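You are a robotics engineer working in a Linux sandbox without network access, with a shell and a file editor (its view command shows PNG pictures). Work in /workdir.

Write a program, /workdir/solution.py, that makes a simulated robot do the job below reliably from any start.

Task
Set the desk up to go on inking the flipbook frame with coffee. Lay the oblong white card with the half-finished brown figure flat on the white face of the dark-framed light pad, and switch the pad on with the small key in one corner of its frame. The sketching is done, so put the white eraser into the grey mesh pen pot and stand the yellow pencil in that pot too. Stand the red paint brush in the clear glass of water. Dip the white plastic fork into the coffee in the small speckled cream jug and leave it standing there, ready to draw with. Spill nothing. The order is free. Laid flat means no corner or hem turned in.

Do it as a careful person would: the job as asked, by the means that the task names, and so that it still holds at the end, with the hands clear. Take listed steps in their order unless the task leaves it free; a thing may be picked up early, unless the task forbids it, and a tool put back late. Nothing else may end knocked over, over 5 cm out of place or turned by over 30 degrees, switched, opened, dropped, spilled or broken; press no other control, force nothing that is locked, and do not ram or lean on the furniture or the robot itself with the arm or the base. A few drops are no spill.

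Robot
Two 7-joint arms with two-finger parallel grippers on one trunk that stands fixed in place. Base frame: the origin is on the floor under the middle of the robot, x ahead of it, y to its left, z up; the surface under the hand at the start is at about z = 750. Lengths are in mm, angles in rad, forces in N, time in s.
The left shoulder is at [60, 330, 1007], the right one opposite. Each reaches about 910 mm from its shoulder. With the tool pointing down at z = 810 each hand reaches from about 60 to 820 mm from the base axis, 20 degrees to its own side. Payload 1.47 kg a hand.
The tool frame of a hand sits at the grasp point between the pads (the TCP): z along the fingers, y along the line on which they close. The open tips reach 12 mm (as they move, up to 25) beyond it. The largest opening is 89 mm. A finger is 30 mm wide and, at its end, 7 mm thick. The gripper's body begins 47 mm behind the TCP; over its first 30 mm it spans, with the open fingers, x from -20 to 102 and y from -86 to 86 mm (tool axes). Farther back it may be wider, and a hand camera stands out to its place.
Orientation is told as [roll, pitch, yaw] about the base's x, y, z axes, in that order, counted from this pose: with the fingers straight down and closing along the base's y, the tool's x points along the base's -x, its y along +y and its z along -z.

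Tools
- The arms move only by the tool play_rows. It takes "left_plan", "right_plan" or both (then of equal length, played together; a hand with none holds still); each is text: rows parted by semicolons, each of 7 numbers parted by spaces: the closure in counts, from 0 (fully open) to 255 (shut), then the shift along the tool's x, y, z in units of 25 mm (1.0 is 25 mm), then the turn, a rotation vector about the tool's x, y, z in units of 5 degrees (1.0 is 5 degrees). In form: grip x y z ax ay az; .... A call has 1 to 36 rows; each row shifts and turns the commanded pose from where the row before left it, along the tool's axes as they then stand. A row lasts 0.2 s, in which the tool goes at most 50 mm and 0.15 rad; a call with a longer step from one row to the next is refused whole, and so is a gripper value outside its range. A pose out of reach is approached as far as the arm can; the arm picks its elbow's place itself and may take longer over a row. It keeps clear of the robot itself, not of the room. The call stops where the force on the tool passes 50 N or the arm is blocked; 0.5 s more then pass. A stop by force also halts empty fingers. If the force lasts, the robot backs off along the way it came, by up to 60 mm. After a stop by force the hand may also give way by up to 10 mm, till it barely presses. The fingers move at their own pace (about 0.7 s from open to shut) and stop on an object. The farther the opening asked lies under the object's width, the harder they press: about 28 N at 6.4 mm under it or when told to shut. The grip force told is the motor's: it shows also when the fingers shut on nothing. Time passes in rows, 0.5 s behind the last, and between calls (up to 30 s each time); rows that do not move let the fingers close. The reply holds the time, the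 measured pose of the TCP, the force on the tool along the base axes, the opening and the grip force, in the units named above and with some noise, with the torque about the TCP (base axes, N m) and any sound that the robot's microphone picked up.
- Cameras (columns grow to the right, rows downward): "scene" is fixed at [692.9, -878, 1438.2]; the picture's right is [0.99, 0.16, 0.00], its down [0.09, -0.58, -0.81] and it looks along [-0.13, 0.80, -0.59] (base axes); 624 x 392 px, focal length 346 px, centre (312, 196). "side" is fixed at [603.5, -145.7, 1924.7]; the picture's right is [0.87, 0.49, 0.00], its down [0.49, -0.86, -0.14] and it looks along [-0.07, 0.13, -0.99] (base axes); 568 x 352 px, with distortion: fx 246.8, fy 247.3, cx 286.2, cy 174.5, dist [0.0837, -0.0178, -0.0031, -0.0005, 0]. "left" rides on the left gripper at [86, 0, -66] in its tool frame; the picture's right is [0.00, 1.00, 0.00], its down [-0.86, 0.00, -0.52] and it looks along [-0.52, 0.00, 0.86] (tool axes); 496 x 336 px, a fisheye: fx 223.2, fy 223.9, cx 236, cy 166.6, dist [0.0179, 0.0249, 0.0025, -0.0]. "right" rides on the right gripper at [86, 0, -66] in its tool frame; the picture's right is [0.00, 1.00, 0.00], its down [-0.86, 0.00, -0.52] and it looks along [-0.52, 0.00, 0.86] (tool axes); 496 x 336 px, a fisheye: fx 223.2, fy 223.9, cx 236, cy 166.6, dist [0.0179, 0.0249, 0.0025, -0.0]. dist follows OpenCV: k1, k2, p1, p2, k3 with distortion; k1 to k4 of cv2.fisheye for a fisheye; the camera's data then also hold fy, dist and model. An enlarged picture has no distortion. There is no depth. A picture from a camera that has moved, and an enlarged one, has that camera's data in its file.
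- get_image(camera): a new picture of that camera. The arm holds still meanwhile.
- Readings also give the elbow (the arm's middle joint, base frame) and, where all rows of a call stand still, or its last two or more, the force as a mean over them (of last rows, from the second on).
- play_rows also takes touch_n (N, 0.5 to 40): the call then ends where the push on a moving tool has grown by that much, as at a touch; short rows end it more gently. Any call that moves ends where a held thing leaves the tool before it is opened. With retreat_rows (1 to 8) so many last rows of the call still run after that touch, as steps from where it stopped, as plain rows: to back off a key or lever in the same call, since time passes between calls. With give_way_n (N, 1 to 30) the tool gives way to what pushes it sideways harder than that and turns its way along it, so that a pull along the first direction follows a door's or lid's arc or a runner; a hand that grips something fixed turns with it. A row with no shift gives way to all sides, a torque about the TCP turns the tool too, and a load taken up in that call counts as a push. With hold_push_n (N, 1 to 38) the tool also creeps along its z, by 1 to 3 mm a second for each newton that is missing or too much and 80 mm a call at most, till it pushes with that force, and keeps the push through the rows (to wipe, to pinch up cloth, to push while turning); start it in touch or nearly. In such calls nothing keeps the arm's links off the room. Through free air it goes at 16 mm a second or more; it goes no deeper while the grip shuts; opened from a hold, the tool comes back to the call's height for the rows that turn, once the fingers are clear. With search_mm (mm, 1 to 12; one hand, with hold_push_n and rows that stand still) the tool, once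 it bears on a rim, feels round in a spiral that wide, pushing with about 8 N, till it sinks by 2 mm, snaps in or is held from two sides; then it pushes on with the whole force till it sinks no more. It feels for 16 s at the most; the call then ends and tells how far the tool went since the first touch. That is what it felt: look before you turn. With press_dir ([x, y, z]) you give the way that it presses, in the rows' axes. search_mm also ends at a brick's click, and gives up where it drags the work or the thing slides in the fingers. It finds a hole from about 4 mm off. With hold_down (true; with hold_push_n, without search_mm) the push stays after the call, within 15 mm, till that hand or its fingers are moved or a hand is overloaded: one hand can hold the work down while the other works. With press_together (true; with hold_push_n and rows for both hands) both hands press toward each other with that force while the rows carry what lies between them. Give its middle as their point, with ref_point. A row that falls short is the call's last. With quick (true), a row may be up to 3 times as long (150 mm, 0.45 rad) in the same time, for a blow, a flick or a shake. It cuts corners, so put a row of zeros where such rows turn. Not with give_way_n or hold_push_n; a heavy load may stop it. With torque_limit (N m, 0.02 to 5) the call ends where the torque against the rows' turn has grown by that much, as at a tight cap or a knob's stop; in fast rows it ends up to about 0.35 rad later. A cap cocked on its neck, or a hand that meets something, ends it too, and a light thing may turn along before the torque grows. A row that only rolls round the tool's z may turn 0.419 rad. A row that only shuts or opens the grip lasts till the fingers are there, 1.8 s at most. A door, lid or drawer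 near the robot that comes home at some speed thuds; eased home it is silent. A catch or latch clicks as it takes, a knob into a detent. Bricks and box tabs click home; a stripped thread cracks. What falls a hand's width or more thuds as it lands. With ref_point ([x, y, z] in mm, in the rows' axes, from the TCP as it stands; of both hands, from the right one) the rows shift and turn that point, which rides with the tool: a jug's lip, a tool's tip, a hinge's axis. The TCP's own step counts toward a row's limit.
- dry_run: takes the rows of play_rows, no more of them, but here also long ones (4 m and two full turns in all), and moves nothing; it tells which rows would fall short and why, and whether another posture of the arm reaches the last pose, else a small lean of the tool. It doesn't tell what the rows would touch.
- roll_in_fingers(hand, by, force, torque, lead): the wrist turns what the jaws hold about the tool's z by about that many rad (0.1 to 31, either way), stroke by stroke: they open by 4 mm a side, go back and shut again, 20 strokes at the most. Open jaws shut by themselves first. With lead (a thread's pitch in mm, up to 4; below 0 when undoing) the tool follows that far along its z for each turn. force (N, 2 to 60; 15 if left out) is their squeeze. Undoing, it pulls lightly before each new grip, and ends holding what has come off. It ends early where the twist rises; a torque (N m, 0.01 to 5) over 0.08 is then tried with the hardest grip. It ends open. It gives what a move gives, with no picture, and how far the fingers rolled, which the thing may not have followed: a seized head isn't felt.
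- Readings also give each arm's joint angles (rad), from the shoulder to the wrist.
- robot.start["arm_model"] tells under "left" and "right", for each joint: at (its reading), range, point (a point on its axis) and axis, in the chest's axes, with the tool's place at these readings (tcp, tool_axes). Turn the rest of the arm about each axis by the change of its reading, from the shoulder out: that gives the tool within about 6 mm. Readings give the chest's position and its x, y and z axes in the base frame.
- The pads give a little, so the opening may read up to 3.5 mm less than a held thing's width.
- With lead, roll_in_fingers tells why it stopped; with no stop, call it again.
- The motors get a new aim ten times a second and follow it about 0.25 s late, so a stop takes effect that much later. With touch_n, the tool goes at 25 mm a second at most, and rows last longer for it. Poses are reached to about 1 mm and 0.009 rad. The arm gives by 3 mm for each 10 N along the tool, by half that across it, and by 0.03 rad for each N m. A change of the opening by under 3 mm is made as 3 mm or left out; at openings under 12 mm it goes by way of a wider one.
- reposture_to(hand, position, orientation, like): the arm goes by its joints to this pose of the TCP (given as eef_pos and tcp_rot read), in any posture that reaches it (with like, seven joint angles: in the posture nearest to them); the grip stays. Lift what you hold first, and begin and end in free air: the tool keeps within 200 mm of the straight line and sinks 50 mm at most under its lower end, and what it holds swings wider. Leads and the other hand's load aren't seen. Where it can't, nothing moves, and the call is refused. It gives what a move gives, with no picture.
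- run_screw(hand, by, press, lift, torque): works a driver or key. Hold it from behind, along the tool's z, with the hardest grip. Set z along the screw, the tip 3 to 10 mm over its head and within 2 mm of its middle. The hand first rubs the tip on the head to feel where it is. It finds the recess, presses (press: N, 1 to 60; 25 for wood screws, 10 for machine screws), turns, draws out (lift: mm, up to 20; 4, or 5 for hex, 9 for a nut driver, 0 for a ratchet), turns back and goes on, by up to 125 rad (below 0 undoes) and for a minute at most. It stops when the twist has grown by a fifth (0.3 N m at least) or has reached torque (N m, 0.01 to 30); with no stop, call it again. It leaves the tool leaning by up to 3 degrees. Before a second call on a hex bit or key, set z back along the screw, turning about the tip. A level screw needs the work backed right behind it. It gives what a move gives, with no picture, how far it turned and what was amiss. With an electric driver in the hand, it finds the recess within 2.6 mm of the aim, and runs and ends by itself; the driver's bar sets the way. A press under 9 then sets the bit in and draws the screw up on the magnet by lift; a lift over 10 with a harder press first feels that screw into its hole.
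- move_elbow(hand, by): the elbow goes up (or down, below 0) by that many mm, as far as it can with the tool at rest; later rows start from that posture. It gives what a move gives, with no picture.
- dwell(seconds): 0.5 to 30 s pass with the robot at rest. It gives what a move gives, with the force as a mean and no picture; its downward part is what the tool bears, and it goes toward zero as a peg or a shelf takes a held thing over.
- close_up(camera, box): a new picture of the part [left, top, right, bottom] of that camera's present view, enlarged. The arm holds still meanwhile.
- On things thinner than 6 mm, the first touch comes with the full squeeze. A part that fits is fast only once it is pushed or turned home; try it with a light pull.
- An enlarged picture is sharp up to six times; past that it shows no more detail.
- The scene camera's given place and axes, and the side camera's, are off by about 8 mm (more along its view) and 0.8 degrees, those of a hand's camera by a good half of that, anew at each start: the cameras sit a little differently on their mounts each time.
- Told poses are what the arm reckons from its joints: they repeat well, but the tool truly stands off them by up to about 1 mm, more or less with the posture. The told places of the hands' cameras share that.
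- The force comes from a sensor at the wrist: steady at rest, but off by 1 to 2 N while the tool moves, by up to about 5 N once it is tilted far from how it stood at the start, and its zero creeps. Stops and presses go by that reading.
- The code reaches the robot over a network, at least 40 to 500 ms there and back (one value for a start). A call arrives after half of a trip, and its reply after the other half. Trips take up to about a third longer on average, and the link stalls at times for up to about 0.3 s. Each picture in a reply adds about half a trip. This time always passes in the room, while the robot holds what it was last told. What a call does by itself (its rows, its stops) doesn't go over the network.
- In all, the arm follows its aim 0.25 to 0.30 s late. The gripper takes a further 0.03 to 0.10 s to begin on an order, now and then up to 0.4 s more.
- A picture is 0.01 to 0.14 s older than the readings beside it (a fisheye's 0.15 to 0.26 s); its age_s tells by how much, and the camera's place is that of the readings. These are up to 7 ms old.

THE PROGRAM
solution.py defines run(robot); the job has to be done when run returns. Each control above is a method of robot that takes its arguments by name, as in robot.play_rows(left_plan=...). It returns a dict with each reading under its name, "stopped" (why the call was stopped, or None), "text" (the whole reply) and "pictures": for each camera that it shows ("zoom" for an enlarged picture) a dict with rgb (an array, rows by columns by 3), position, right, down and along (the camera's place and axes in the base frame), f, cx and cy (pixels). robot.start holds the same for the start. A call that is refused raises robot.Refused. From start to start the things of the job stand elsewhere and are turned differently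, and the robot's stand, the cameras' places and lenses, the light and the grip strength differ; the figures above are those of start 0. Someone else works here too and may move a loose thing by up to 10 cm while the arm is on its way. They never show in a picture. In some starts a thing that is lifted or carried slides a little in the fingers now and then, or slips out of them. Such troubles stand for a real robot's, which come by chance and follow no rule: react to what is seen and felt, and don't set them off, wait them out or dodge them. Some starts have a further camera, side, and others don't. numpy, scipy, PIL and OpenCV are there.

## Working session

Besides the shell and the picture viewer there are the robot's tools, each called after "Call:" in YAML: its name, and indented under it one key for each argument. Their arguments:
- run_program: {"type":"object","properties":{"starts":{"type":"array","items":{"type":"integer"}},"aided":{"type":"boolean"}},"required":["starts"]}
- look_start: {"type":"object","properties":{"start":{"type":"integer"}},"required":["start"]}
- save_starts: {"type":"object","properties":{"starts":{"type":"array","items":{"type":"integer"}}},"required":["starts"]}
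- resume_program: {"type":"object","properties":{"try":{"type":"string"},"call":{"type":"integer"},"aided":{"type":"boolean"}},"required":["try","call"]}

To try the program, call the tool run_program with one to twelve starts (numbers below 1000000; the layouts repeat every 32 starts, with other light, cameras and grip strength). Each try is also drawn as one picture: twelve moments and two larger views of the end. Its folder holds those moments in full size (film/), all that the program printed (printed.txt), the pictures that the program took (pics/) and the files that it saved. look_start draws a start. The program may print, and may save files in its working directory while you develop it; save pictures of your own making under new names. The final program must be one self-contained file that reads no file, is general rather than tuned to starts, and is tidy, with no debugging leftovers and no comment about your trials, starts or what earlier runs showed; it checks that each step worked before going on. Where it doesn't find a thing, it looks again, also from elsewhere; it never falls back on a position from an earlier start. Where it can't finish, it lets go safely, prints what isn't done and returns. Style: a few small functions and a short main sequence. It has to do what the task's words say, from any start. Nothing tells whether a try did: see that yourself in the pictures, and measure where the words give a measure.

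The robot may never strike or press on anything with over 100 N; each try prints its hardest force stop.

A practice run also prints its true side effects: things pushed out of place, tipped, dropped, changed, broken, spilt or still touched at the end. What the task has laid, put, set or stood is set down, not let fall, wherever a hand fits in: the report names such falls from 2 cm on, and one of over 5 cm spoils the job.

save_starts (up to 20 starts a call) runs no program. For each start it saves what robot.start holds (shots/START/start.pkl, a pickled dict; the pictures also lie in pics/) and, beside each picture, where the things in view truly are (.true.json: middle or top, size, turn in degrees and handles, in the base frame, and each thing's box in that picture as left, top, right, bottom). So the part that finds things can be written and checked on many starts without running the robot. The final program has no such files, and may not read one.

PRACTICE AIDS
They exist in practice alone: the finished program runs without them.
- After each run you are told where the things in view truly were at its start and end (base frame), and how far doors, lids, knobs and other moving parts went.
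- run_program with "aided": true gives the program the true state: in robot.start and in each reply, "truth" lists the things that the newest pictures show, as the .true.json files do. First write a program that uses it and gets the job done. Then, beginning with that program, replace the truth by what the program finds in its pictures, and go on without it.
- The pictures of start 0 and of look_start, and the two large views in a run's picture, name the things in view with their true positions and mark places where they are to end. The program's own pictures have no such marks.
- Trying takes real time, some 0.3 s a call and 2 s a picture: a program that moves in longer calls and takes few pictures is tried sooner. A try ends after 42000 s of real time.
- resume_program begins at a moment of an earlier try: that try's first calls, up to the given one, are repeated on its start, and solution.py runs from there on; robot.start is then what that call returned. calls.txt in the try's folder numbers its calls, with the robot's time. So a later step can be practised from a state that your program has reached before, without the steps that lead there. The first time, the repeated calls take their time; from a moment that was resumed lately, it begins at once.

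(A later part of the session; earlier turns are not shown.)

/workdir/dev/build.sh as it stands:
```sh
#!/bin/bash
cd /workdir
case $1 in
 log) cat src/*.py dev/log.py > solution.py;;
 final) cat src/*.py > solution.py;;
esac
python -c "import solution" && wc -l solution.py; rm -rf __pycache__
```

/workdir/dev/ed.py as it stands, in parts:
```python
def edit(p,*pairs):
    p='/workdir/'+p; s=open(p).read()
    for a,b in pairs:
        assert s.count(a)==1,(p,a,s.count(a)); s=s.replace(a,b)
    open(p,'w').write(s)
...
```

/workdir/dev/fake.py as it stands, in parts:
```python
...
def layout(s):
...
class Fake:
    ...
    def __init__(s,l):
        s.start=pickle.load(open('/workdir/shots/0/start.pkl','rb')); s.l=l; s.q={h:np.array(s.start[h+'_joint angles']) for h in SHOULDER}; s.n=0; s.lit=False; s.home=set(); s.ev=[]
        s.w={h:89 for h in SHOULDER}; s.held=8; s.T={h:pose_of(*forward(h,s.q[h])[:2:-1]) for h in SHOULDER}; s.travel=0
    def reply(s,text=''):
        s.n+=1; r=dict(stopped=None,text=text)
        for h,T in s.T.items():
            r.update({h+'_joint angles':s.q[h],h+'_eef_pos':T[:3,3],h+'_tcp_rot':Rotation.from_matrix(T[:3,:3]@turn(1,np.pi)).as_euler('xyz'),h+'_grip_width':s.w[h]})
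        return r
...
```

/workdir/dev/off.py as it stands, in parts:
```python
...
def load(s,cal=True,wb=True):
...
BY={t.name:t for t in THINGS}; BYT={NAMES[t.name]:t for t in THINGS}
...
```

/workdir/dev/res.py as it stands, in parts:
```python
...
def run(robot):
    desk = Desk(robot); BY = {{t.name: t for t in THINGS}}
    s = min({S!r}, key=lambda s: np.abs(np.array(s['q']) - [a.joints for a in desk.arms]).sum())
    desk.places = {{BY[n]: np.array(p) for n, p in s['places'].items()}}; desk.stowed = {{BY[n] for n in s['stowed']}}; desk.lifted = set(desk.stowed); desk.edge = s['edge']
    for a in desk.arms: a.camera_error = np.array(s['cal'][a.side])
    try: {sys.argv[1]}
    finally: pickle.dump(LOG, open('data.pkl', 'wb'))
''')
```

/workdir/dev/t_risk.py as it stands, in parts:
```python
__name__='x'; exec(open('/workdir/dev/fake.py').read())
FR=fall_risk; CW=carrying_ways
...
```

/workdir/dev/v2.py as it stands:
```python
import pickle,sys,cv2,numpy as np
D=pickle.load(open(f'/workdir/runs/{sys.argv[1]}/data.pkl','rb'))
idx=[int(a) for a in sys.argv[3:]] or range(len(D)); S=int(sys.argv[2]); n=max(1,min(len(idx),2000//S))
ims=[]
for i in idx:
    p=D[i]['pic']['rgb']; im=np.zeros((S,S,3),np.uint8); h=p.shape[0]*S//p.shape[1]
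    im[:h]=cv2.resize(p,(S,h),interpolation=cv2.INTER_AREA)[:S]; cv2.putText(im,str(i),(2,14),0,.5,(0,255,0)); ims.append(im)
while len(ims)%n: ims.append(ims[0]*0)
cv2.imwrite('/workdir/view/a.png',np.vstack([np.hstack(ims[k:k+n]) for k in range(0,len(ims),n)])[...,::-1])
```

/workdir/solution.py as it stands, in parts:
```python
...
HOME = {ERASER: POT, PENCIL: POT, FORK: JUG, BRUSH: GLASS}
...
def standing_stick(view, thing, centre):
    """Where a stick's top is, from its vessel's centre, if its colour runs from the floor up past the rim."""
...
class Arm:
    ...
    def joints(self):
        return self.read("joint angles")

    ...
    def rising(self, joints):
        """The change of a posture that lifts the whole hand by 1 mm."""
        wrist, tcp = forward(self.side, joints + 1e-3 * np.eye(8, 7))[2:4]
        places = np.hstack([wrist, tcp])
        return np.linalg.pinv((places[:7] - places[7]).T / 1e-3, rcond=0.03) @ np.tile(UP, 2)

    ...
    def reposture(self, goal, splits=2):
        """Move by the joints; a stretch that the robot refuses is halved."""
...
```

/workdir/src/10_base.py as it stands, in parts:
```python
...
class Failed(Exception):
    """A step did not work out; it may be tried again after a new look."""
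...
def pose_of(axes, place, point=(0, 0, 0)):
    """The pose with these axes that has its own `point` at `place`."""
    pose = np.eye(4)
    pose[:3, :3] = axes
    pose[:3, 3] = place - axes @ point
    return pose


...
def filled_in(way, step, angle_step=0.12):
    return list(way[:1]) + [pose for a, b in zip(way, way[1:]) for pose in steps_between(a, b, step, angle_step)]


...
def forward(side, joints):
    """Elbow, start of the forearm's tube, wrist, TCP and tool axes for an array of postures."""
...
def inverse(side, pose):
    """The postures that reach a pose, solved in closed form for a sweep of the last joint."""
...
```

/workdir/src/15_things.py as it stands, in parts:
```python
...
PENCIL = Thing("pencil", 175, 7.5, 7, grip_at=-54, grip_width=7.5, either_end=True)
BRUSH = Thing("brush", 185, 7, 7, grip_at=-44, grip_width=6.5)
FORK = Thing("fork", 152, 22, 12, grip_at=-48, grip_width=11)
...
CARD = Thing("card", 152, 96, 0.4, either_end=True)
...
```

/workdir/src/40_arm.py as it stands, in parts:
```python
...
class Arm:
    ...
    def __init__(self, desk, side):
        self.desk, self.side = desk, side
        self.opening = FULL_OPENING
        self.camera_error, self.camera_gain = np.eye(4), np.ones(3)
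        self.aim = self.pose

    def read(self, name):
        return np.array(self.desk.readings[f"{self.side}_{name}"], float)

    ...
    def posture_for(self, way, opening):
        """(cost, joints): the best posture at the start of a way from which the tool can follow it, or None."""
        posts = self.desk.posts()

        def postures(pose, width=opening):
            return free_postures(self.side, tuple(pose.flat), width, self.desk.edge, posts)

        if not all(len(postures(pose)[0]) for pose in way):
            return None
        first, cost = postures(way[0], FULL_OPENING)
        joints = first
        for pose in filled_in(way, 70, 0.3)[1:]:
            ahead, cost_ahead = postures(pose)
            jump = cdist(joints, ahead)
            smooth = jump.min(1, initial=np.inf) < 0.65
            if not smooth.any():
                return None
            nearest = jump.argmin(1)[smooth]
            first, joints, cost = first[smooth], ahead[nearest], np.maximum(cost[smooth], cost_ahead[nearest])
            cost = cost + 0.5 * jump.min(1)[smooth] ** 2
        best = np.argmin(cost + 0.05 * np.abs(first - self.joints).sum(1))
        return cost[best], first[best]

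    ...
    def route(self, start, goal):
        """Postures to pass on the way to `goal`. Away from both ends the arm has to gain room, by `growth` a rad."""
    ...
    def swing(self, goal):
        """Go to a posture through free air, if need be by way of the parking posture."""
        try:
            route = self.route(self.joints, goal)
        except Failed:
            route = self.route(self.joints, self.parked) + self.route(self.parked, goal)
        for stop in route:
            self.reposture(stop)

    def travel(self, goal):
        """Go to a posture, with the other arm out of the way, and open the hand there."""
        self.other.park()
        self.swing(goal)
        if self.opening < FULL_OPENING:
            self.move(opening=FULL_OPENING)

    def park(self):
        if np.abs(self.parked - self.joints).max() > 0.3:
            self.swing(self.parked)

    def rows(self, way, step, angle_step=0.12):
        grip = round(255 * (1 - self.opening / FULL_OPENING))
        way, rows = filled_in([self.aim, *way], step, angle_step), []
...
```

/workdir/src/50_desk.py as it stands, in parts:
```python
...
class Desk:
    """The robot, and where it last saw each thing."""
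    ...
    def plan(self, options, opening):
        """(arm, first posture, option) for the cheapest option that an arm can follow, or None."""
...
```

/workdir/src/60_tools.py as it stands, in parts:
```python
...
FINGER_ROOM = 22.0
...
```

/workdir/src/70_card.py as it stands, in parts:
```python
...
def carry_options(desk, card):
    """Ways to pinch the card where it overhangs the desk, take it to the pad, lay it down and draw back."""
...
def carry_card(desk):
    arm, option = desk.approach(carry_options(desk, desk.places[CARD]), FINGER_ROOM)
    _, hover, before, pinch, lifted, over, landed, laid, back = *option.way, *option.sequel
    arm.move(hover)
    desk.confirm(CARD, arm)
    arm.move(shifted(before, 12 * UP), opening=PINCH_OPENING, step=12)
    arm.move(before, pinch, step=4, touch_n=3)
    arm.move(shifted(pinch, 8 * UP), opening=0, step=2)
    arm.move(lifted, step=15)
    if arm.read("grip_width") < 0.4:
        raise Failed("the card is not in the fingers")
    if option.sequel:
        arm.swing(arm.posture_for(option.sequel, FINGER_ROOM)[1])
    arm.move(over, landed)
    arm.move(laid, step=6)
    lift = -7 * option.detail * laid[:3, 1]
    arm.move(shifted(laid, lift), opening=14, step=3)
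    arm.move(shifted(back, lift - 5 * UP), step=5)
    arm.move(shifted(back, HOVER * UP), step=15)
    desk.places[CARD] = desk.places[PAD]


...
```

```bash
cd /workdir && dev/build.sh final && awk '/find card locate/{f=1} f' runs/031_start98/notes.txt | grep -v -E "is_home|pen pot|jug|glass" | cut -c1-160 | head -64; echo; grep -B3 -A6 "not in the fingers" runs/031_start96/notes.txt | cut -c1-150
```

```text
1492 solution.py
[496s c261 #45] find card locate 0.98 [659.8 -72.   90.7] 
[496s c261 #45] card_on_pad  -222.09
[504s c264 #45] PLAN ('slide_card', None) right tilt 6.0 pen 0.21 [ 0.3  0.8  0.2  1.4 -0.2  0.9  0.5]
[505s c266 #46] find card confirm 0.98 [658.6 -71.2  90.7] 
[510s c268 #46]   move slide_card touch [ 0.6 -0.5  5.2] F [-0.1 -0.2  0.3] w 60.8
[526s c274 #47] find card locate 0.98 [351.2 -69.4  90.1] 
[526s c274 #47] card_on_pad  -413.03
[534s c276 #47] PLAN ('carry_card', None) left tilt 51.0 pen 2.07 [ 1.8  0.  -0.6  2.3 -1.2  0.9 -2.6]
[538s c279 #48] find card confirm 0.96 [352.4 -69.2  90. ] 
[543s c281 #48]   move carry_card  [0.5 0.6 0.2] F [-0.3  0.8 -0.6] w 48.8
[545s c282 #48]   move carry_card  [ 0.2  0.7 -0.6] F [-0.3  1.3 -1.2] w 1.6
[549s c283 #48] FAILED call it found no way there; nothing moved
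[553s c284 #48] FAILED call it found no way there; nothing moved
[556s c285 #48] FAILED call it found no way there; nothing moved
[571s c287 #48]   move let_go touch [-4.5  0.1 39.8] F [ 0.1  1.  -0.5] w 1.6
[578s c289 #48]   move let_go  [0.6 1.1 0.5] F [-0.3  1.  -0.8] w 9.0
[584s c293 #49] find light pad locate 0.84 [723.6 169.6  90. ] 
[593s c298 #50] find card locate 0.0 False 
[634s c324 #58] find card locate 0.66 [689.4 -64.  172.4] 
[648s c330 #59] find card locate 0.98 [689.2 -63.8 172.6] 
[648s c330 #59] card_on_pad  -190.81
[666s c337 #59] PLAN ('slide_card', None) right tilt 6.0 pen 0.21 [ 0.3  0.9  0.1  1.1  0.   1.1 -1. ]
[667s c339 #60] find card confirm 0.97 [689.  -64.  172.5] 
[672s c341 #60]   move slide_card touch [ 0.4 -0.4  4.8] F [ 0.4 -0.1  0.2] w 60.8
[693s c348 #61] find card locate 0.97 [349.8 -72.6  92.2] 
[693s c348 #61] card_on_pad  -414.09
[702s c350 #61] PLAN ('carry_card', None) left tilt 51.0 pen 2.07 [ 2.3  0.1 -1.1  2.3 -1.1  0.8 -2.6]
[706s c353 #62] find card confirm 0.89 [352.  -72.8 -87.9] 
[711s c355 #62]   move carry_card  [-0.5  0.8  0.6] F [-0.4  1.  -0.7] w 48.0
[713s c356 #62]   move carry_card  [-0.6  0.4  0. ] F [ 0.   1.5 -0.4] w 1.6
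[716s c357 #62] FAILED call it found no way there; nothing moved
[721s c358 #62] FAILED call it found no way there; nothing moved
[724s c359 #62] FAILED call it found no way there; nothing moved
[740s c361 #62]   move let_go touch [ 1.2  1.5 36. ] F [0.5 0.5 0.5] w 1.6
[746s c363 #62]   move let_go  [-1.1  0.3  0.3] F [ 0.4  1.1 -0.6] w 9.0
[753s c367 #63] find light pad locate 0.86 [724. 169.  90.] 
[763s c372 #64] find card locate 0.0 False 
[802s c398 #72] find card locate 0.65 [674.  -91.4 -12.2] 
[814s c404 #73] find card locate 0.96 [673.8 -93.2 168. ] 
[814s c404 #73] card_on_pad  -224.9
[826s c409 #73] PLAN ('slide_card', None) right tilt 6.0 pen 0.21 [ 0.2  0.8  0.2  1.3 -0.1  1.  -1. ]
[828s c411 #74] find card confirm 0.9 [673.6 -93.4 168.3] 
[833s c413 #74]   move slide_card touch [ 0.4 -0.   5.2] F [-0.3  0.2 -0.1] w 60.8
[853s c420 #75] find card locate 0.94 [ 351.4 -102.6   90.3] 
[853s c420 #75] card_on_pad  -430.64
[860s c422 #75] PLAN ('carry_card', None) left tilt 51.0 pen 2.07 [ 0.6  0.2  0.7  2.2 -1.3  1.  -2.6]
[864s c425 #76] find card confirm 0.68 [ 353.6 -103.4   90.2] 
[870s c427 #76]   move carry_card  [ 0.6 -0.4  0.2] F [-0.1  1.5 -0.9] w 48.8
[872s c428 #76]   move carry_card  [ 0.1 -0.5  0.3] F [-0.4  1.4 -0.9] w 1.6
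[876s c429 #76] FAILED call it found no way there; nothing moved
[881s c430 #76] FAILED call it found no way there; nothing moved
[881s c430 #76] FAILED call it found no way there; nothing moved
[900s c433 #76]   move let_go touch [ 2.7  2.6 12.3] F [0.2 0.8 1.6] w 1.6
[908s c435 #76]   move let_go  [-0.2  0.   0.3] F [-0.1  0.7 -0.5] w 9.4
[914s c439 #77] find light pad locate 0.84 [723.4 169.4  90. ] 
[920s c442 #78] find card locate 0.0 False 
[959s c468 #86] find card locate 0.24 [921.  -75.4  88. ] 
[967s c471 #87] find card locate 0.25 [920.4 -76.2  88.1] 
[1010s c499 #95] find card locate 0.27 [ 672.  -679.    12.6] 
[1018s c502 #96] find card locate 0.24 [ 681.4 -685.2  -78. ] 
[1018s c502 #96] FAILED lay_card the card was not found
[1025s c506 #97] find light pad locate 0.87 [723.8 168.8  90. ] 
[1025s c506 #97] shows_pad_lit  True
[1051s c523 #102] find light pad locate 0.86 [724.2 169.2  90. ] 

[184s c104 #22]   move touch_down  [ 0.5 -0.4  0.2] F [ 0.1 -0.4  0.5] w 28.7
[192s c113 #22]   settle -0.5
[193s c114 #22]   move pick_up  [ 0.1 -0.1  0.7] F [-0.4  0.3  1.7] w 0.0
[193s c114 #22] FAILED stow the brush is not in the fingers
[199s c115 #22]   move let_go  [-0.8  0.2  0.1] F [-0.2 -0.1  0.7] w 0.0
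[204s c119 #23] find glass locate 0.37 [ 523.6 -451.2  177.2] 
[204s c119 #23] is_home brush False
[207s c122 #24] find brush locate 0.75 [ 755.4 -417.8  178.1] 
[210s c125 #25] find brush locate 0.75 [ 753.  -417.8  178.6] 
[215s c127 #25] PLAN ('bring_within_reach', 'brush') right tilt 5.0 pen 0.48 [-0.2  0.9  0.1  1.1 -0.1  1.1 -0.1]
```

```bash
cd /workdir && python dev/v2.py 031_start98 400 58 59 78 83 84 && cat > dev/t_98.py <<'E'
__name__='x'; exec(open('/workdir/dev/fake.py').read())
D=pickle.load(open('runs/031_start98/data.pkl','rb'))
def state(i):
    d0=D[i]; r=Fake(layout(2)); 
    for h,q in zip(('left','right'),d0['joints']): r.q[h]=np.array(q); r.T[h]=pose_of(*forward(h,r.q[h])[:2:-1])
    d=Desk(r); d.readings.update(r.reply()); d.places={BY[n]:p for n,p in d0['places'].items()}; d.edge=d0['edge']; d.stowed={BY[n] for n in d0['stowed']}
    d.tops={PENCIL:np.array([-28,-48,0]),BRUSH:np.array([0,-67,0]),FORK:np.array([0,-20,0])}
    return d
if len(sys.argv)>1:
  for i in (48,62,76):
    d=state(i); arm,q,o=d.plan(carry_options(d,d.places[CARD]),FINGER_ROOM); print(i,arm.side,o.penalty,bool(o.sequel))
    if not o.sequel: continue
    q=arm.joints
    for pose in filled_in(o.way[1:],30):
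        J=inverse(arm.side,pose); q=J[np.linalg.norm(J-q,axis=1).argmin()]
    arm.opening=0; d.readings[arm.side+'_joint angles']=q
    for s in [q]+arm.route(q,arm.posture_for(o.sequel,FINGER_ROOM)[1]): print('  ',s.round(2),forward(arm.side,s)[3],forward(arm.side,s)[4][:,2])
E
python dev/t_98.py 1; grep -h -c "found no way" runs/0[1-3]*/notes.txt | tr '\n' ' '; grep -l "found no way" runs/0[1-3]*/notes.txt
```

```text
48 left 2.073598775598299 True
   [ 2.2 -0.2 -0.9  2.3 -1.2  1.1 -2.7] [339.8 -69.4 999.3] [ 0.8  0.  -0.6]
   [-0.4  0.4  0.8  1.6  2.4 -0.4 -1.1] [685.5 183.3 999.3] [ 0.7 -0.3 -0.6]
62 left 2.073598775598299 True
   [ 2.4 -0.2 -1.1  2.2 -1.2  1.2 -2.7] [338.4 -73.  999.3] [ 0.8  0.  -0.6]
   [-0.4  0.4  0.8  1.6  2.4 -0.4 -1.1] [684.9 183.7 999.3] [ 0.7 -0.3 -0.6]
76 left 2.073598775598299 True
   [ 2.7 -0.1 -1.4  2.2 -1.1  1.1 -2.8] [ 340.  -102.7  999.3] [ 0.8  0.  -0.6]
   [-0.4  0.4  0.8  1.6  2.4 -0.4 -1.1] [685.3 183.1 999.3] [ 0.7 -0.3 -0.6]
0 0 0 0 0 0 1 0 0 0 0 0 0 1 9 0 1 0 9 0 0 0 0 0 0 0 0 0 0 0 0 0 0 0 0 0 0 4 0 0 0 0 0 1 0 1 0 0 0 0 0 1 6 12 0 0 0 0 9 runs/014_start13/notes.txt
runs/017_start13/notes.txt
runs/017_start14/notes.txt
runs/017_start18/notes.txt
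runs/020_start14/notes.txt
runs/026_start22/notes.txt
runs/027_start50/notes.txt
runs/027_start54/notes.txt
runs/030_start66/notes.txt
runs/030_start72/notes.txt
runs/031_start104/notes.txt
runs/031_start98/notes.txt
```

View /workdir/view/a.png

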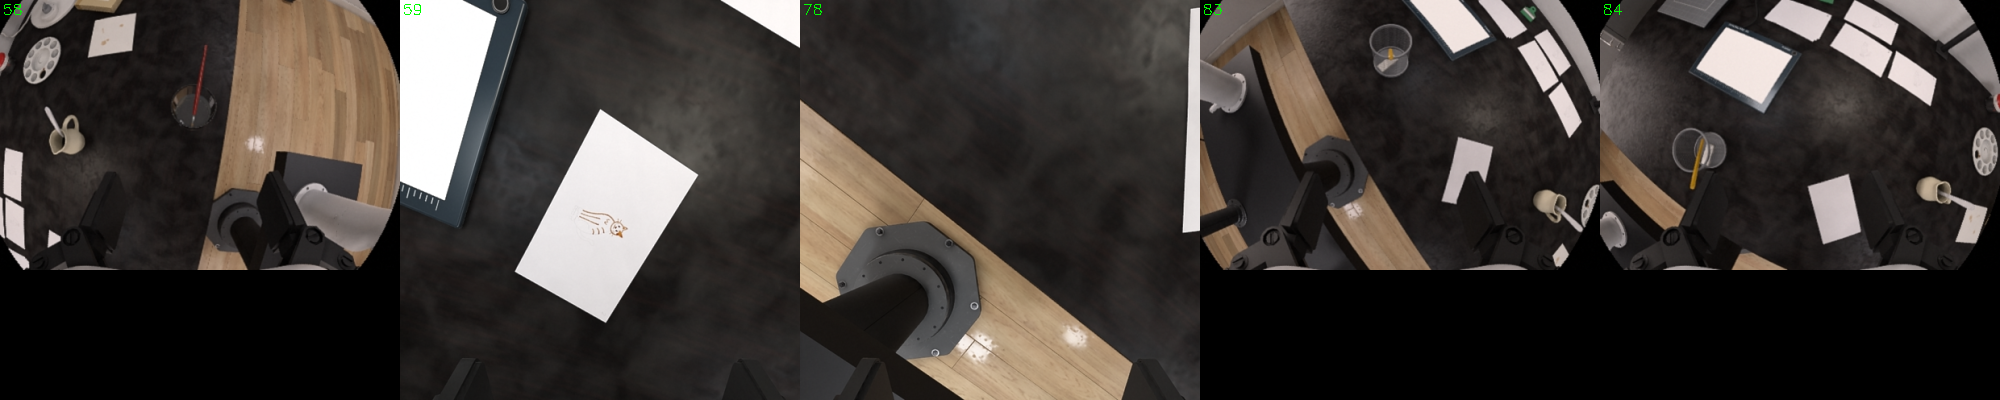

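```bash
cd /workdir && for r in 030_start72 030_start66 026_start22 031_start104; do echo == $r; grep -B1 -A1 "found no way" runs/$r/notes.txt | grep -v "found no way" | cut -c1-110 | head -8; done; sed -n 279,288p runs/031_start98/calls.txt | tr '\n' ';'; cat src/*.py > solution.py; cat >> solution.py <<'E'


def run(robot):
    np.set_printoptions(precision=2, suppress=True)
    desk = Desk(robot); arm = desk.arms[0]; arm.opening = 0; home = arm.joints.copy(); print('home', home)
    def go(tag, q):
        try:
            arm.reposture(np.array(q, float), 0); print(tag, 'ok', arm.joints - q, arm.pose[:3, 3].round())
        except Failed as e: print(tag, 'refused', str(e)[:60])
    goal = np.array([-0.4, 0.4, 0.8, 1.6, 2.4, -0.4, -1.1])
    J = inverse('left', pose_of(forward('left', goal)[4], np.array([685.5, 183.3, 999.3]))); goal = J[np.linalg.norm(J - goal, axis=1).argmin()]; print(goal)
    for s in (0.25, 0.5, 0.625, 0.75, 0.8, 0.85, 0.9, 0.95, 1):
        go(s, home + s * (goal - home))
    high = goal + 100 * arm.rising(goal)
    go('high', high); go('goal', goal)
E
```

```text
== 030_start72
[434s c275 #45] find pencil locate 0.62 [ 401.6 -179.     5.7] 
[454s c281 #45] PLAN ('carry_home', 'pencil') left tilt 28.0 pen 3.32 [ 1.3  0.5 -0.1  1.9 -0.6  0.8  1.7]
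== 030_start66
[1952s c934 #129] find eraser locate 0.9 [ 587.4 -196.9 -178.2] 
[1981s c938 #129] PLAN ('bring_within_reach', 'eraser') right tilt 10.0 pen -1.68 [ 0.1  0.4  0.1  1.9  0.2  0
== 026_start22
[504s c316 #49] card_on_pad  -777.13
[512s c319 #49] PLAN ('carry_card', None) right tilt 51.0 pen 1.55 [-1.8 -0.  -0.1  2.7 -2.2 -1.1 -1.1]
--
[521s c325 #50]   move carry_card  [ 0.8 -0.4  0.3] F [ 2.   0.4 -0.1] w 1.7
[552s c341 #51] find card locate 0.88 [576.2 172.   89.9] 
== 031_start104
[335s c162 #30] find pencil locate 0.38 [ 385.4 -181.4 -174.6] 
[359s c167 #30] PLAN ('carry_home', 'pencil') left tilt 28.0 pen 3.33 [ 1.4  0.5 -0.2  1.9 -0.6  0.8  1.8]
--
[376s c176 #33] find pencil locate 0.65 [ 402.8 -179.8    5.7] 
[402s c182 #33] PLAN ('carry_home', 'pencil') left tilt 28.0 pen 3.32 [ 1.2  0.5 -0.   1.8 -0.7  0.8  1.8]
279 537.9 s get_image;280 540.4 s play_rows;281 543.0 s play_rows;282 544.9 s play_rows;283 548.7 s play_rows;284 553.0 s reposture_to;285 556.1 s reposture_to;286 564.5 s play_rows;287 571.4 s play_rows;288 572.7 s play_rows;
```

Call:
resume_program:
  try: "031_start98"
  call: 283

```text
start 98: the program ran to its end; ended at 567 s after 11 calls; force stops 0; side effects: card is still touched; picture: runs/032_start98/film.png
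truly, at the start (base frame, mm): half-inked card middle [660.0, -70.0, 750.0], its own corners [[611.0, 5.0, 750.0], [613.0, -147.0, 750.0], [709.0, -146.0, 750.0], [708.0, 6.0, 750.0]], 100% lying open; light pad face top [725.0, 170.0, 759.0], turned -90.0 degrees; eraser middle [569.0, 30.0, 755.0], turned 21.0 degrees; pen pot middle [505.0, 118.0, 799.0], turned -152.0 degrees; pencil middle [570.0, -93.0, 754.0], turned -149.0 degrees; paint brush middle [617.0, -552.0, 753.0], turned -134.0 degrees; rinsing glass middle [409.0, -506.0, 796.0], turned -50.0 degrees; stained plastic fork middle [848.0, -272.0, 756.0], turned -1.0 degrees; small coffee jug middle [680.0, -410.0, 790.0], turned -98.0 degrees
truly, at the end (base frame, mm): half-inked card middle [730.0, 173.0, 961.0], its own corners [[716.0, 254.0, 996.0], [673.0, 108.0, 988.0], [744.0, 91.0, 925.0], [786.0, 237.0, 932.0]], 83% lying open; light pad face top [725.0, 170.0, 759.0], turned -90.0 degrees; eraser middle [495.0, 117.0, 759.0], turned -169.0 degrees; pen pot middle [505.0, 120.0, 799.0], turned -152.0 degrees; pencil middle [496.0, 108.0, 825.0], turned -120.0 degrees; paint brush middle [406.0, -532.0, 835.0], turned -91.0 degrees; rinsing glass middle [409.0, -506.0, 796.0], turned -50.0 degrees; stained plastic fork middle [681.0, -414.0, 822.0], turned -93.0 degrees; small coffee jug middle [680.0, -410.0, 790.0], turned -98.0 degrees; light pad middle [725.0, 170.0, 754.0], turned -90.0 degrees; lens flap middle [867.0, 450.0, 1081.0], turned to 0.0 degrees (shut 0.0, open 150.0); blank card middle [915.0, 120.0, 750.0], its own corners [[871.0, 198.0, 750.0], [863.0, 46.0, 750.0], [959.0, 41.0, 750.0], [967.0, 193.0, 750.0]], 100% lying open; blank card middle [918.0, 118.0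, 751.0], its own corners [[869.0, 194.0, 751.0], [870.0, 41.0, 751.0], [967.0, 42.0, 751.0], [966.0, 194.0, 751.0]], 100% lying open; blank card middle [921.0, 116.0, 751.0], its own corners [[868.0, 188.0, 751.0], [878.0, 36.0, 751.0], [974.0, 43.0, 751.0], [964.0, 195.0, 751.0]], 100% lying open; camera carriage middle [908.0, 449.0, 1131.0], slid to -0.1 (shut -160.0, open 40.0); frame camera middle [900.0, 450.0, 993.0], turned -90.0 degrees
truly, parts that move: lens flap turns from 0 (shut) to 150 (open) degrees: 0 at the start, 0 to 0 on the way, 0 at the end; camera power dial turns from 0 (shut) to 60 (open) degrees: 0 at the start, 0 to 0 on the way, 0 at the end; camera carriage slides from -160 (shut) to 40 (open) mm: -0.1 at the start, -0.1 to -0.1 on the way, -0.1 at the end; key lamp switch turns from -8 (shut) to 8 (open) degrees: 8 at the start, 8 to 8 on the way, 8 at the end; green clip tab turns from 0 (shut) to 32 (open) degrees: -0 at the start, -0 to -0 on the way, -0 at the end; desk fan speed dial turns from 0 (shut) to 120 (open) degrees: 0 at the start, 0 to 0 on the way, 0 at the end; dial turns from 0 (shut) to 355 (open) degrees: 0 at the start, 0 to 0 on the way, 0 at the end
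home [ 1.89 -0.14 -0.59  2.28 -1.15  1.05 -2.77]
[-0.04  0.34  0.46  1.71  2.3  -0.29 -0.84]
0.25 ok [ 0.35 -0.01 -0.35  0.   -0.02  0.    0.01] [ 339. -120.  980.]
0.5 ok [-0.01 -0.    0.01 -0.    0.01  0.01 -0.01] [ 465. -154. 1046.]
0.625 ok [ 0.01 -0.   -0.01  0.   -0.01  0.    0.01] [ 560. -108. 1073.]
0.75 ok [-0.01 -0.    0.01  0.   -0.   -0.    0.  ] [ 644.  -16. 1074.]
0.8 ok [ 0.04 -0.   -0.05  0.   -0.01  0.01  0.01] [ 667.   27. 1065.]
0.85 ok [ 0.04 -0.01 -0.05  0.    0.03  0.02 -0.02] [ 682.   72. 1053.]
0.9 ok [ 0.08 -0.01 -0.08  0.03 -0.08  0.02  0.1 ] [ 690.  113. 1035.]
0.95 ok [-0.03 -0.    0.04  0.03 -0.11 -0.    0.11] [ 691.  152. 1018.]
1 ok [-0.03 -0.    0.05  0.03 -0.12 -0.    0.13] [684. 183. 999.]
high ok [-0.04  0.    0.06  0.01 -0.06 -0.    0.05] [ 670.  172. 1095.]
goal ok [-0.02 -0.    0.03  0.01 -0.03  0.    0.03] [ 684.  183. 1000.]
```

```bash
cd /workdir && cat > /tmp/g.py <<'E'
exec(open('/workdir/dev/t_98.py').read())
DD,_=load('031_start98'); d=state(48)
for t in (PENCIL,BRUSH,FORK):
    v=[x for x in DD[:48] if ('is_home',t.name) in x['tag']][-1]; d.tops[t]=standing_stick(v['view'],t,d.places[HOME[t]][:3,3])
arm,q,o=d.plan(carry_options(d,d.places[CARD]),FINGER_ROOM); d.readings['left_joint angles']=np.array([1.89,-0.14,-0.59,2.28,-1.15,1.05,-2.77])
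print(arm.posture_for(o.sequel,FINGER_ROOM)[1].round(4).tolist())
E
G=$(python /tmp/g.py); echo $G; cat src/*.py > solution.py; cat >> solution.py <<E


def run(robot):
    np.set_printoptions(precision=2, suppress=True)
    desk = Desk(robot); arm = desk.arms[0]; arm.opening = 0; home = arm.joints.copy()
    def go(tag, q):
        try:
            arm.reposture(np.array(q, float), 0); print(tag, 'ok', arm.joints - q, arm.pose[:3, 3].round())
        except Failed as e: print(tag, 'refused', str(e)[:60])
    goal = np.array($G)
    for s in (0.5, 0.75, 1, 0.875, 1, 0.94, 1):
        go(s, home + s * (goal - home))
    go('high', goal + 100 * arm.rising(goal)); go('goal', goal)
E
```

```text
[-0.373, 0.4377, 0.8183, 1.6328, 2.43, -0.3581, -1.1118]
```

Call:
resume_program:
  try: "031_start98"
  call: 283

```text
start 98: the program ran to its end; ended at 558 s after 9 calls; force stops 0; side effects: card is still touched; picture: runs/033_start98/film.png
truly, at the start (base frame, mm): half-inked card middle [660.0, -70.0, 750.0], its own corners [[611.0, 5.0, 750.0], [613.0, -147.0, 750.0], [709.0, -146.0, 750.0], [708.0, 6.0, 750.0]], 100% lying open; light pad face top [725.0, 170.0, 759.0], turned -90.0 degrees; eraser middle [569.0, 30.0, 755.0], turned 21.0 degrees; pen pot middle [505.0, 118.0, 799.0], turned -152.0 degrees; pencil middle [570.0, -93.0, 754.0], turned -149.0 degrees; paint brush middle [617.0, -552.0, 753.0], turned -134.0 degrees; rinsing glass middle [409.0, -506.0, 796.0], turned -50.0 degrees; stained plastic fork middle [848.0, -272.0, 756.0], turned -1.0 degrees; small coffee jug middle [680.0, -410.0, 790.0], turned -98.0 degrees
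truly, at the end (base frame, mm): half-inked card middle [702.0, -45.0, 1034.0], its own corners [[704.0, -31.0, 1123.0], [635.0, -4.0, 990.0], [700.0, -58.0, 944.0], [769.0, -86.0, 1077.0]], 21% lying open; light pad face top [725.0, 170.0, 759.0], turned -90.0 degrees; eraser middle [495.0, 117.0, 759.0], turned -169.0 degrees; pen pot middle [505.0, 120.0, 799.0], turned -152.0 degrees; pencil middle [496.0, 108.0, 825.0], turned -120.0 degrees; paint brush middle [406.0, -532.0, 835.0], turned -91.0 degrees; rinsing glass middle [409.0, -506.0, 796.0], turned -50.0 degrees; stained plastic fork middle [681.0, -414.0, 822.0], turned -93.0 degrees; small coffee jug middle [680.0, -410.0, 790.0], turned -98.0 degrees; light pad middle [725.0, 170.0, 754.0], turned -90.0 degrees; pencil sketch card middle [922.0, -75.0, 750.0], its own corners [[876.0, 3.0, 750.0], [871.0, -150.0, 750.0], [967.0, -153.0, 750.0], [973.0, -1.0, 750.0]], 100% lying open; blank card middle [915.0, 120.0, 750.0], its own corners [[871.0, 198.0, 750.0], [863.0, 46.0, 750.0], [959.0, 41.0, 750.0], [967.0, 193.0, 750.0]], 100% lying open; blank card middle [918.0, 118.0, 751.0], its own corners [[869.0, 194.0, 751.0], [870.0, 41.0, 751.0], [967.0, 42.0, 751.0], [966.0, 194.0, 751.0]], 100% lying open; blank card middle [921.0, 116.0, 751.0], its own corners [[868.0, 188.0, 751.0], [878.0, 36.0, 751.0], [974.0, 43.0, 751.0], [964.0, 195.0, 751.0]], 100% lying open
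0.5 ok [ 0.   -0.   -0.    0.    0.01 -0.   -0.01] [ 474. -166. 1041.]
0.75 ok [ 0.01 -0.   -0.01 -0.    0.02  0.01 -0.02] [ 660.  -10. 1061.]
1 refused it found no way there; nothing moved
0.875 refused it found no way there; nothing moved
1 refused it found no way there; nothing moved
0.94 refused it found no way there; nothing moved
1 refused it found no way there; nothing moved
high refused it found no way there; nothing moved
goal refused it found no way there; nothing moved
```

```bash
cd /workdir && python - <<'E'
exec(open('/workdir/dev/ed.py').read())
edit('src/40_arm.py',
("""        self.aim = self.pose

    def read(""","""        self.aim = self.pose
        self.missed = np.zeros((0, 7))  # postures that the arm did not get to

    def read("""),
("""        joints = first
        for pose in filled_in""","""        joints, cost = first, cost + 2 * (cdist(first, self.missed) < 0.6).sum(1)
        for pose in filled_in"""),
("""        for stop in route:
            self.reposture(stop)
""","""        try:
            for stop in route:
                self.reposture(stop)
        except Failed:
            self.missed = np.vstack([self.missed, goal])
            raise

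    def take_posture_for(self, way, opening):
        \"\"\"Swing to the start of a way with a load. If that fails in every posture, swing back.\"\"\"
        before = self.joints
        for _ in range(4):
            with suppress(Failed):
                return self.swing(self.posture_for(way, opening)[1])
        self.swing(before)
        raise Failed(f"the {self.side} arm does not get there with its load")
"""))
edit('src/70_card.py',("        arm.swing(arm.posture_for(option.sequel, FINGER_ROOM)[1])\n","        arm.take_posture_for(option.sequel, FINGER_ROOM)\n"))
edit('dev/res.py',("    try: {sys.argv[1]}\n","    try:\n        {sys.argv[1]}\n"))
E
python dev/res.py "[is_home(desk, t) for t in (PENCIL, BRUSH, FORK)]; print(attempt(desk, lay_card))" 031_start98:47
```

```text
1565 solution.py
```

Call:
resume_program:
  try: "031_start98"
  call: 274

```text
start 98: the program ran to its end; ended at 632 s after 59 calls; force stops 0; side effects: none; picture: runs/034_start98/film.png
truly, at the start (base frame, mm): half-inked card middle [660.0, -70.0, 750.0], its own corners [[611.0, 5.0, 750.0], [613.0, -147.0, 750.0], [709.0, -146.0, 750.0], [708.0, 6.0, 750.0]], 100% lying open; light pad face top [725.0, 170.0, 759.0], turned -90.0 degrees; eraser middle [569.0, 30.0, 755.0], turned 21.0 degrees; pen pot middle [505.0, 118.0, 799.0], turned -152.0 degrees; pencil middle [570.0, -93.0, 754.0], turned -149.0 degrees; paint brush middle [617.0, -552.0, 753.0], turned -134.0 degrees; rinsing glass middle [409.0, -506.0, 796.0], turned -50.0 degrees; stained plastic fork middle [848.0, -272.0, 756.0], turned -1.0 degrees; small coffee jug middle [680.0, -410.0, 790.0], turned -98.0 degrees
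truly, at the end (base frame, mm): half-inked card middle [726.0, 172.0, 759.0], its own corners [[683.0, 251.0, 759.0], [674.0, 99.0, 759.0], [770.0, 93.0, 759.0], [779.0, 245.0, 759.0]], 100% lying open; light pad face top [725.0, 170.0, 759.0], turned -90.0 degrees; light pad power key middle [803.0, 67.0, 759.0], slid to -0.0 (shut 0.0, open 2.0); eraser middle [495.0, 117.0, 759.0], turned -169.0 degrees; pen pot middle [505.0, 120.0, 799.0], turned -152.0 degrees; pencil middle [496.0, 108.0, 825.0], turned -120.0 degrees; paint brush middle [406.0, -532.0, 835.0], turned -91.0 degrees; rinsing glass middle [409.0, -506.0, 796.0], turned -50.0 degrees; stained plastic fork middle [681.0, -414.0, 822.0], turned -93.0 degrees; small coffee jug middle [680.0, -410.0, 790.0], turned -98.0 degrees; light pad middle [725.0, 170.0, 754.0], turned -90.0 degrees; blank card middle [915.0, 120.0, 750.0], its own corners [[871.0, 198.0, 750.0], [863.0, 46.0, 750.0], [959.0, 41.0, 750.0], [967.0, 193.0, 750.0]], 100% lying open; blank card middle [918.0, 118.0, 751.0], its own corners [[869.0, 194.0, 751.0], [870.0, 41.0, 751.0], [967.0, 42.0, 751.0], [966.0, 194.0, 751.0]], 100% lying open; blank card middle [921.0, 116.0, 751.0], its own corners [[868.0, 188.0, 751.0], [878.0, 36.0, 751.0], [974.0, 43.0, 751.0], [964.0, 195.0, 751.0]], 100% lying open; lens flap middle [867.0, 450.0, 1081.0], turned to 0.0 degrees (shut 0.0, open 150.0); light pad cord middle [1014.0, 238.0, 767.0]
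truly, parts that move: lens flap turns from 0 (shut) to 150 (open) degrees: 0 at the start, 0 to 0 on the way, 0 at the end; camera power dial turns from 0 (shut) to 60 (open) degrees: 0 at the start, 0 to 0 on the way, 0 at the end; camera carriage slides from -160 (shut) to 40 (open) mm: -0.1 at the start, -0.1 to -0.1 on the way, -0.1 at the end; key lamp switch turns from -8 (shut) to 8 (open) degrees: 8 at the start, 8 to 8 on the way, 8 at the end; green clip tab turns from 0 (shut) to 32 (open) degrees: -0 at the start, -0 to -0 on the way, -0 at the end; desk fan speed dial turns from 0 (shut) to 120 (open) degrees: 0 at the start, 0 to 0 on the way, 0 at the end; dial turns from 0 (shut) to 355 (open) degrees: 0 at the start, 0 to 0 on the way, 0 at the end; light pad power key slides from 0 (shut) to 2 (open) mm: -0 at the start, -0 to -0 on the way, -0 at the end
None
```

```bash
cd /workdir && grep -E "PLAN|FAILED|card_on" runs/034_start98/notes.txt | cut -c1-120; dev/build.sh log
```

```text
[559s c19 #4] card_on_pad  -412.83
[567s c21 #4] PLAN ('carry_card', None) left tilt 51.0 pen 2.07 [ 2.   0.  -0.8  2.3 -1.2  0.8 -2.6]
[582s c28 #5] FAILED call it found no way there; nothing moved
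[586s c29 #5] FAILED call it found no way there; nothing moved
[589s c30 #5] FAILED call it found no way there; nothing moved
[589s c30 #5] FAILED call it found no way there; nothing moved
[589s c30 #5] FAILED call it found no way there; nothing moved
[613s c42 #6] card_on_pad  -5.58
[616s c44 #6] PLAN ('slide_card', None) left tilt 6.0 pen 0.21 [ 0.2  0.9  0.1  1.1 -0.1  1.  -0.1]
[631s c54 #8] card_on_pad  13.86
1565 solution.py
```

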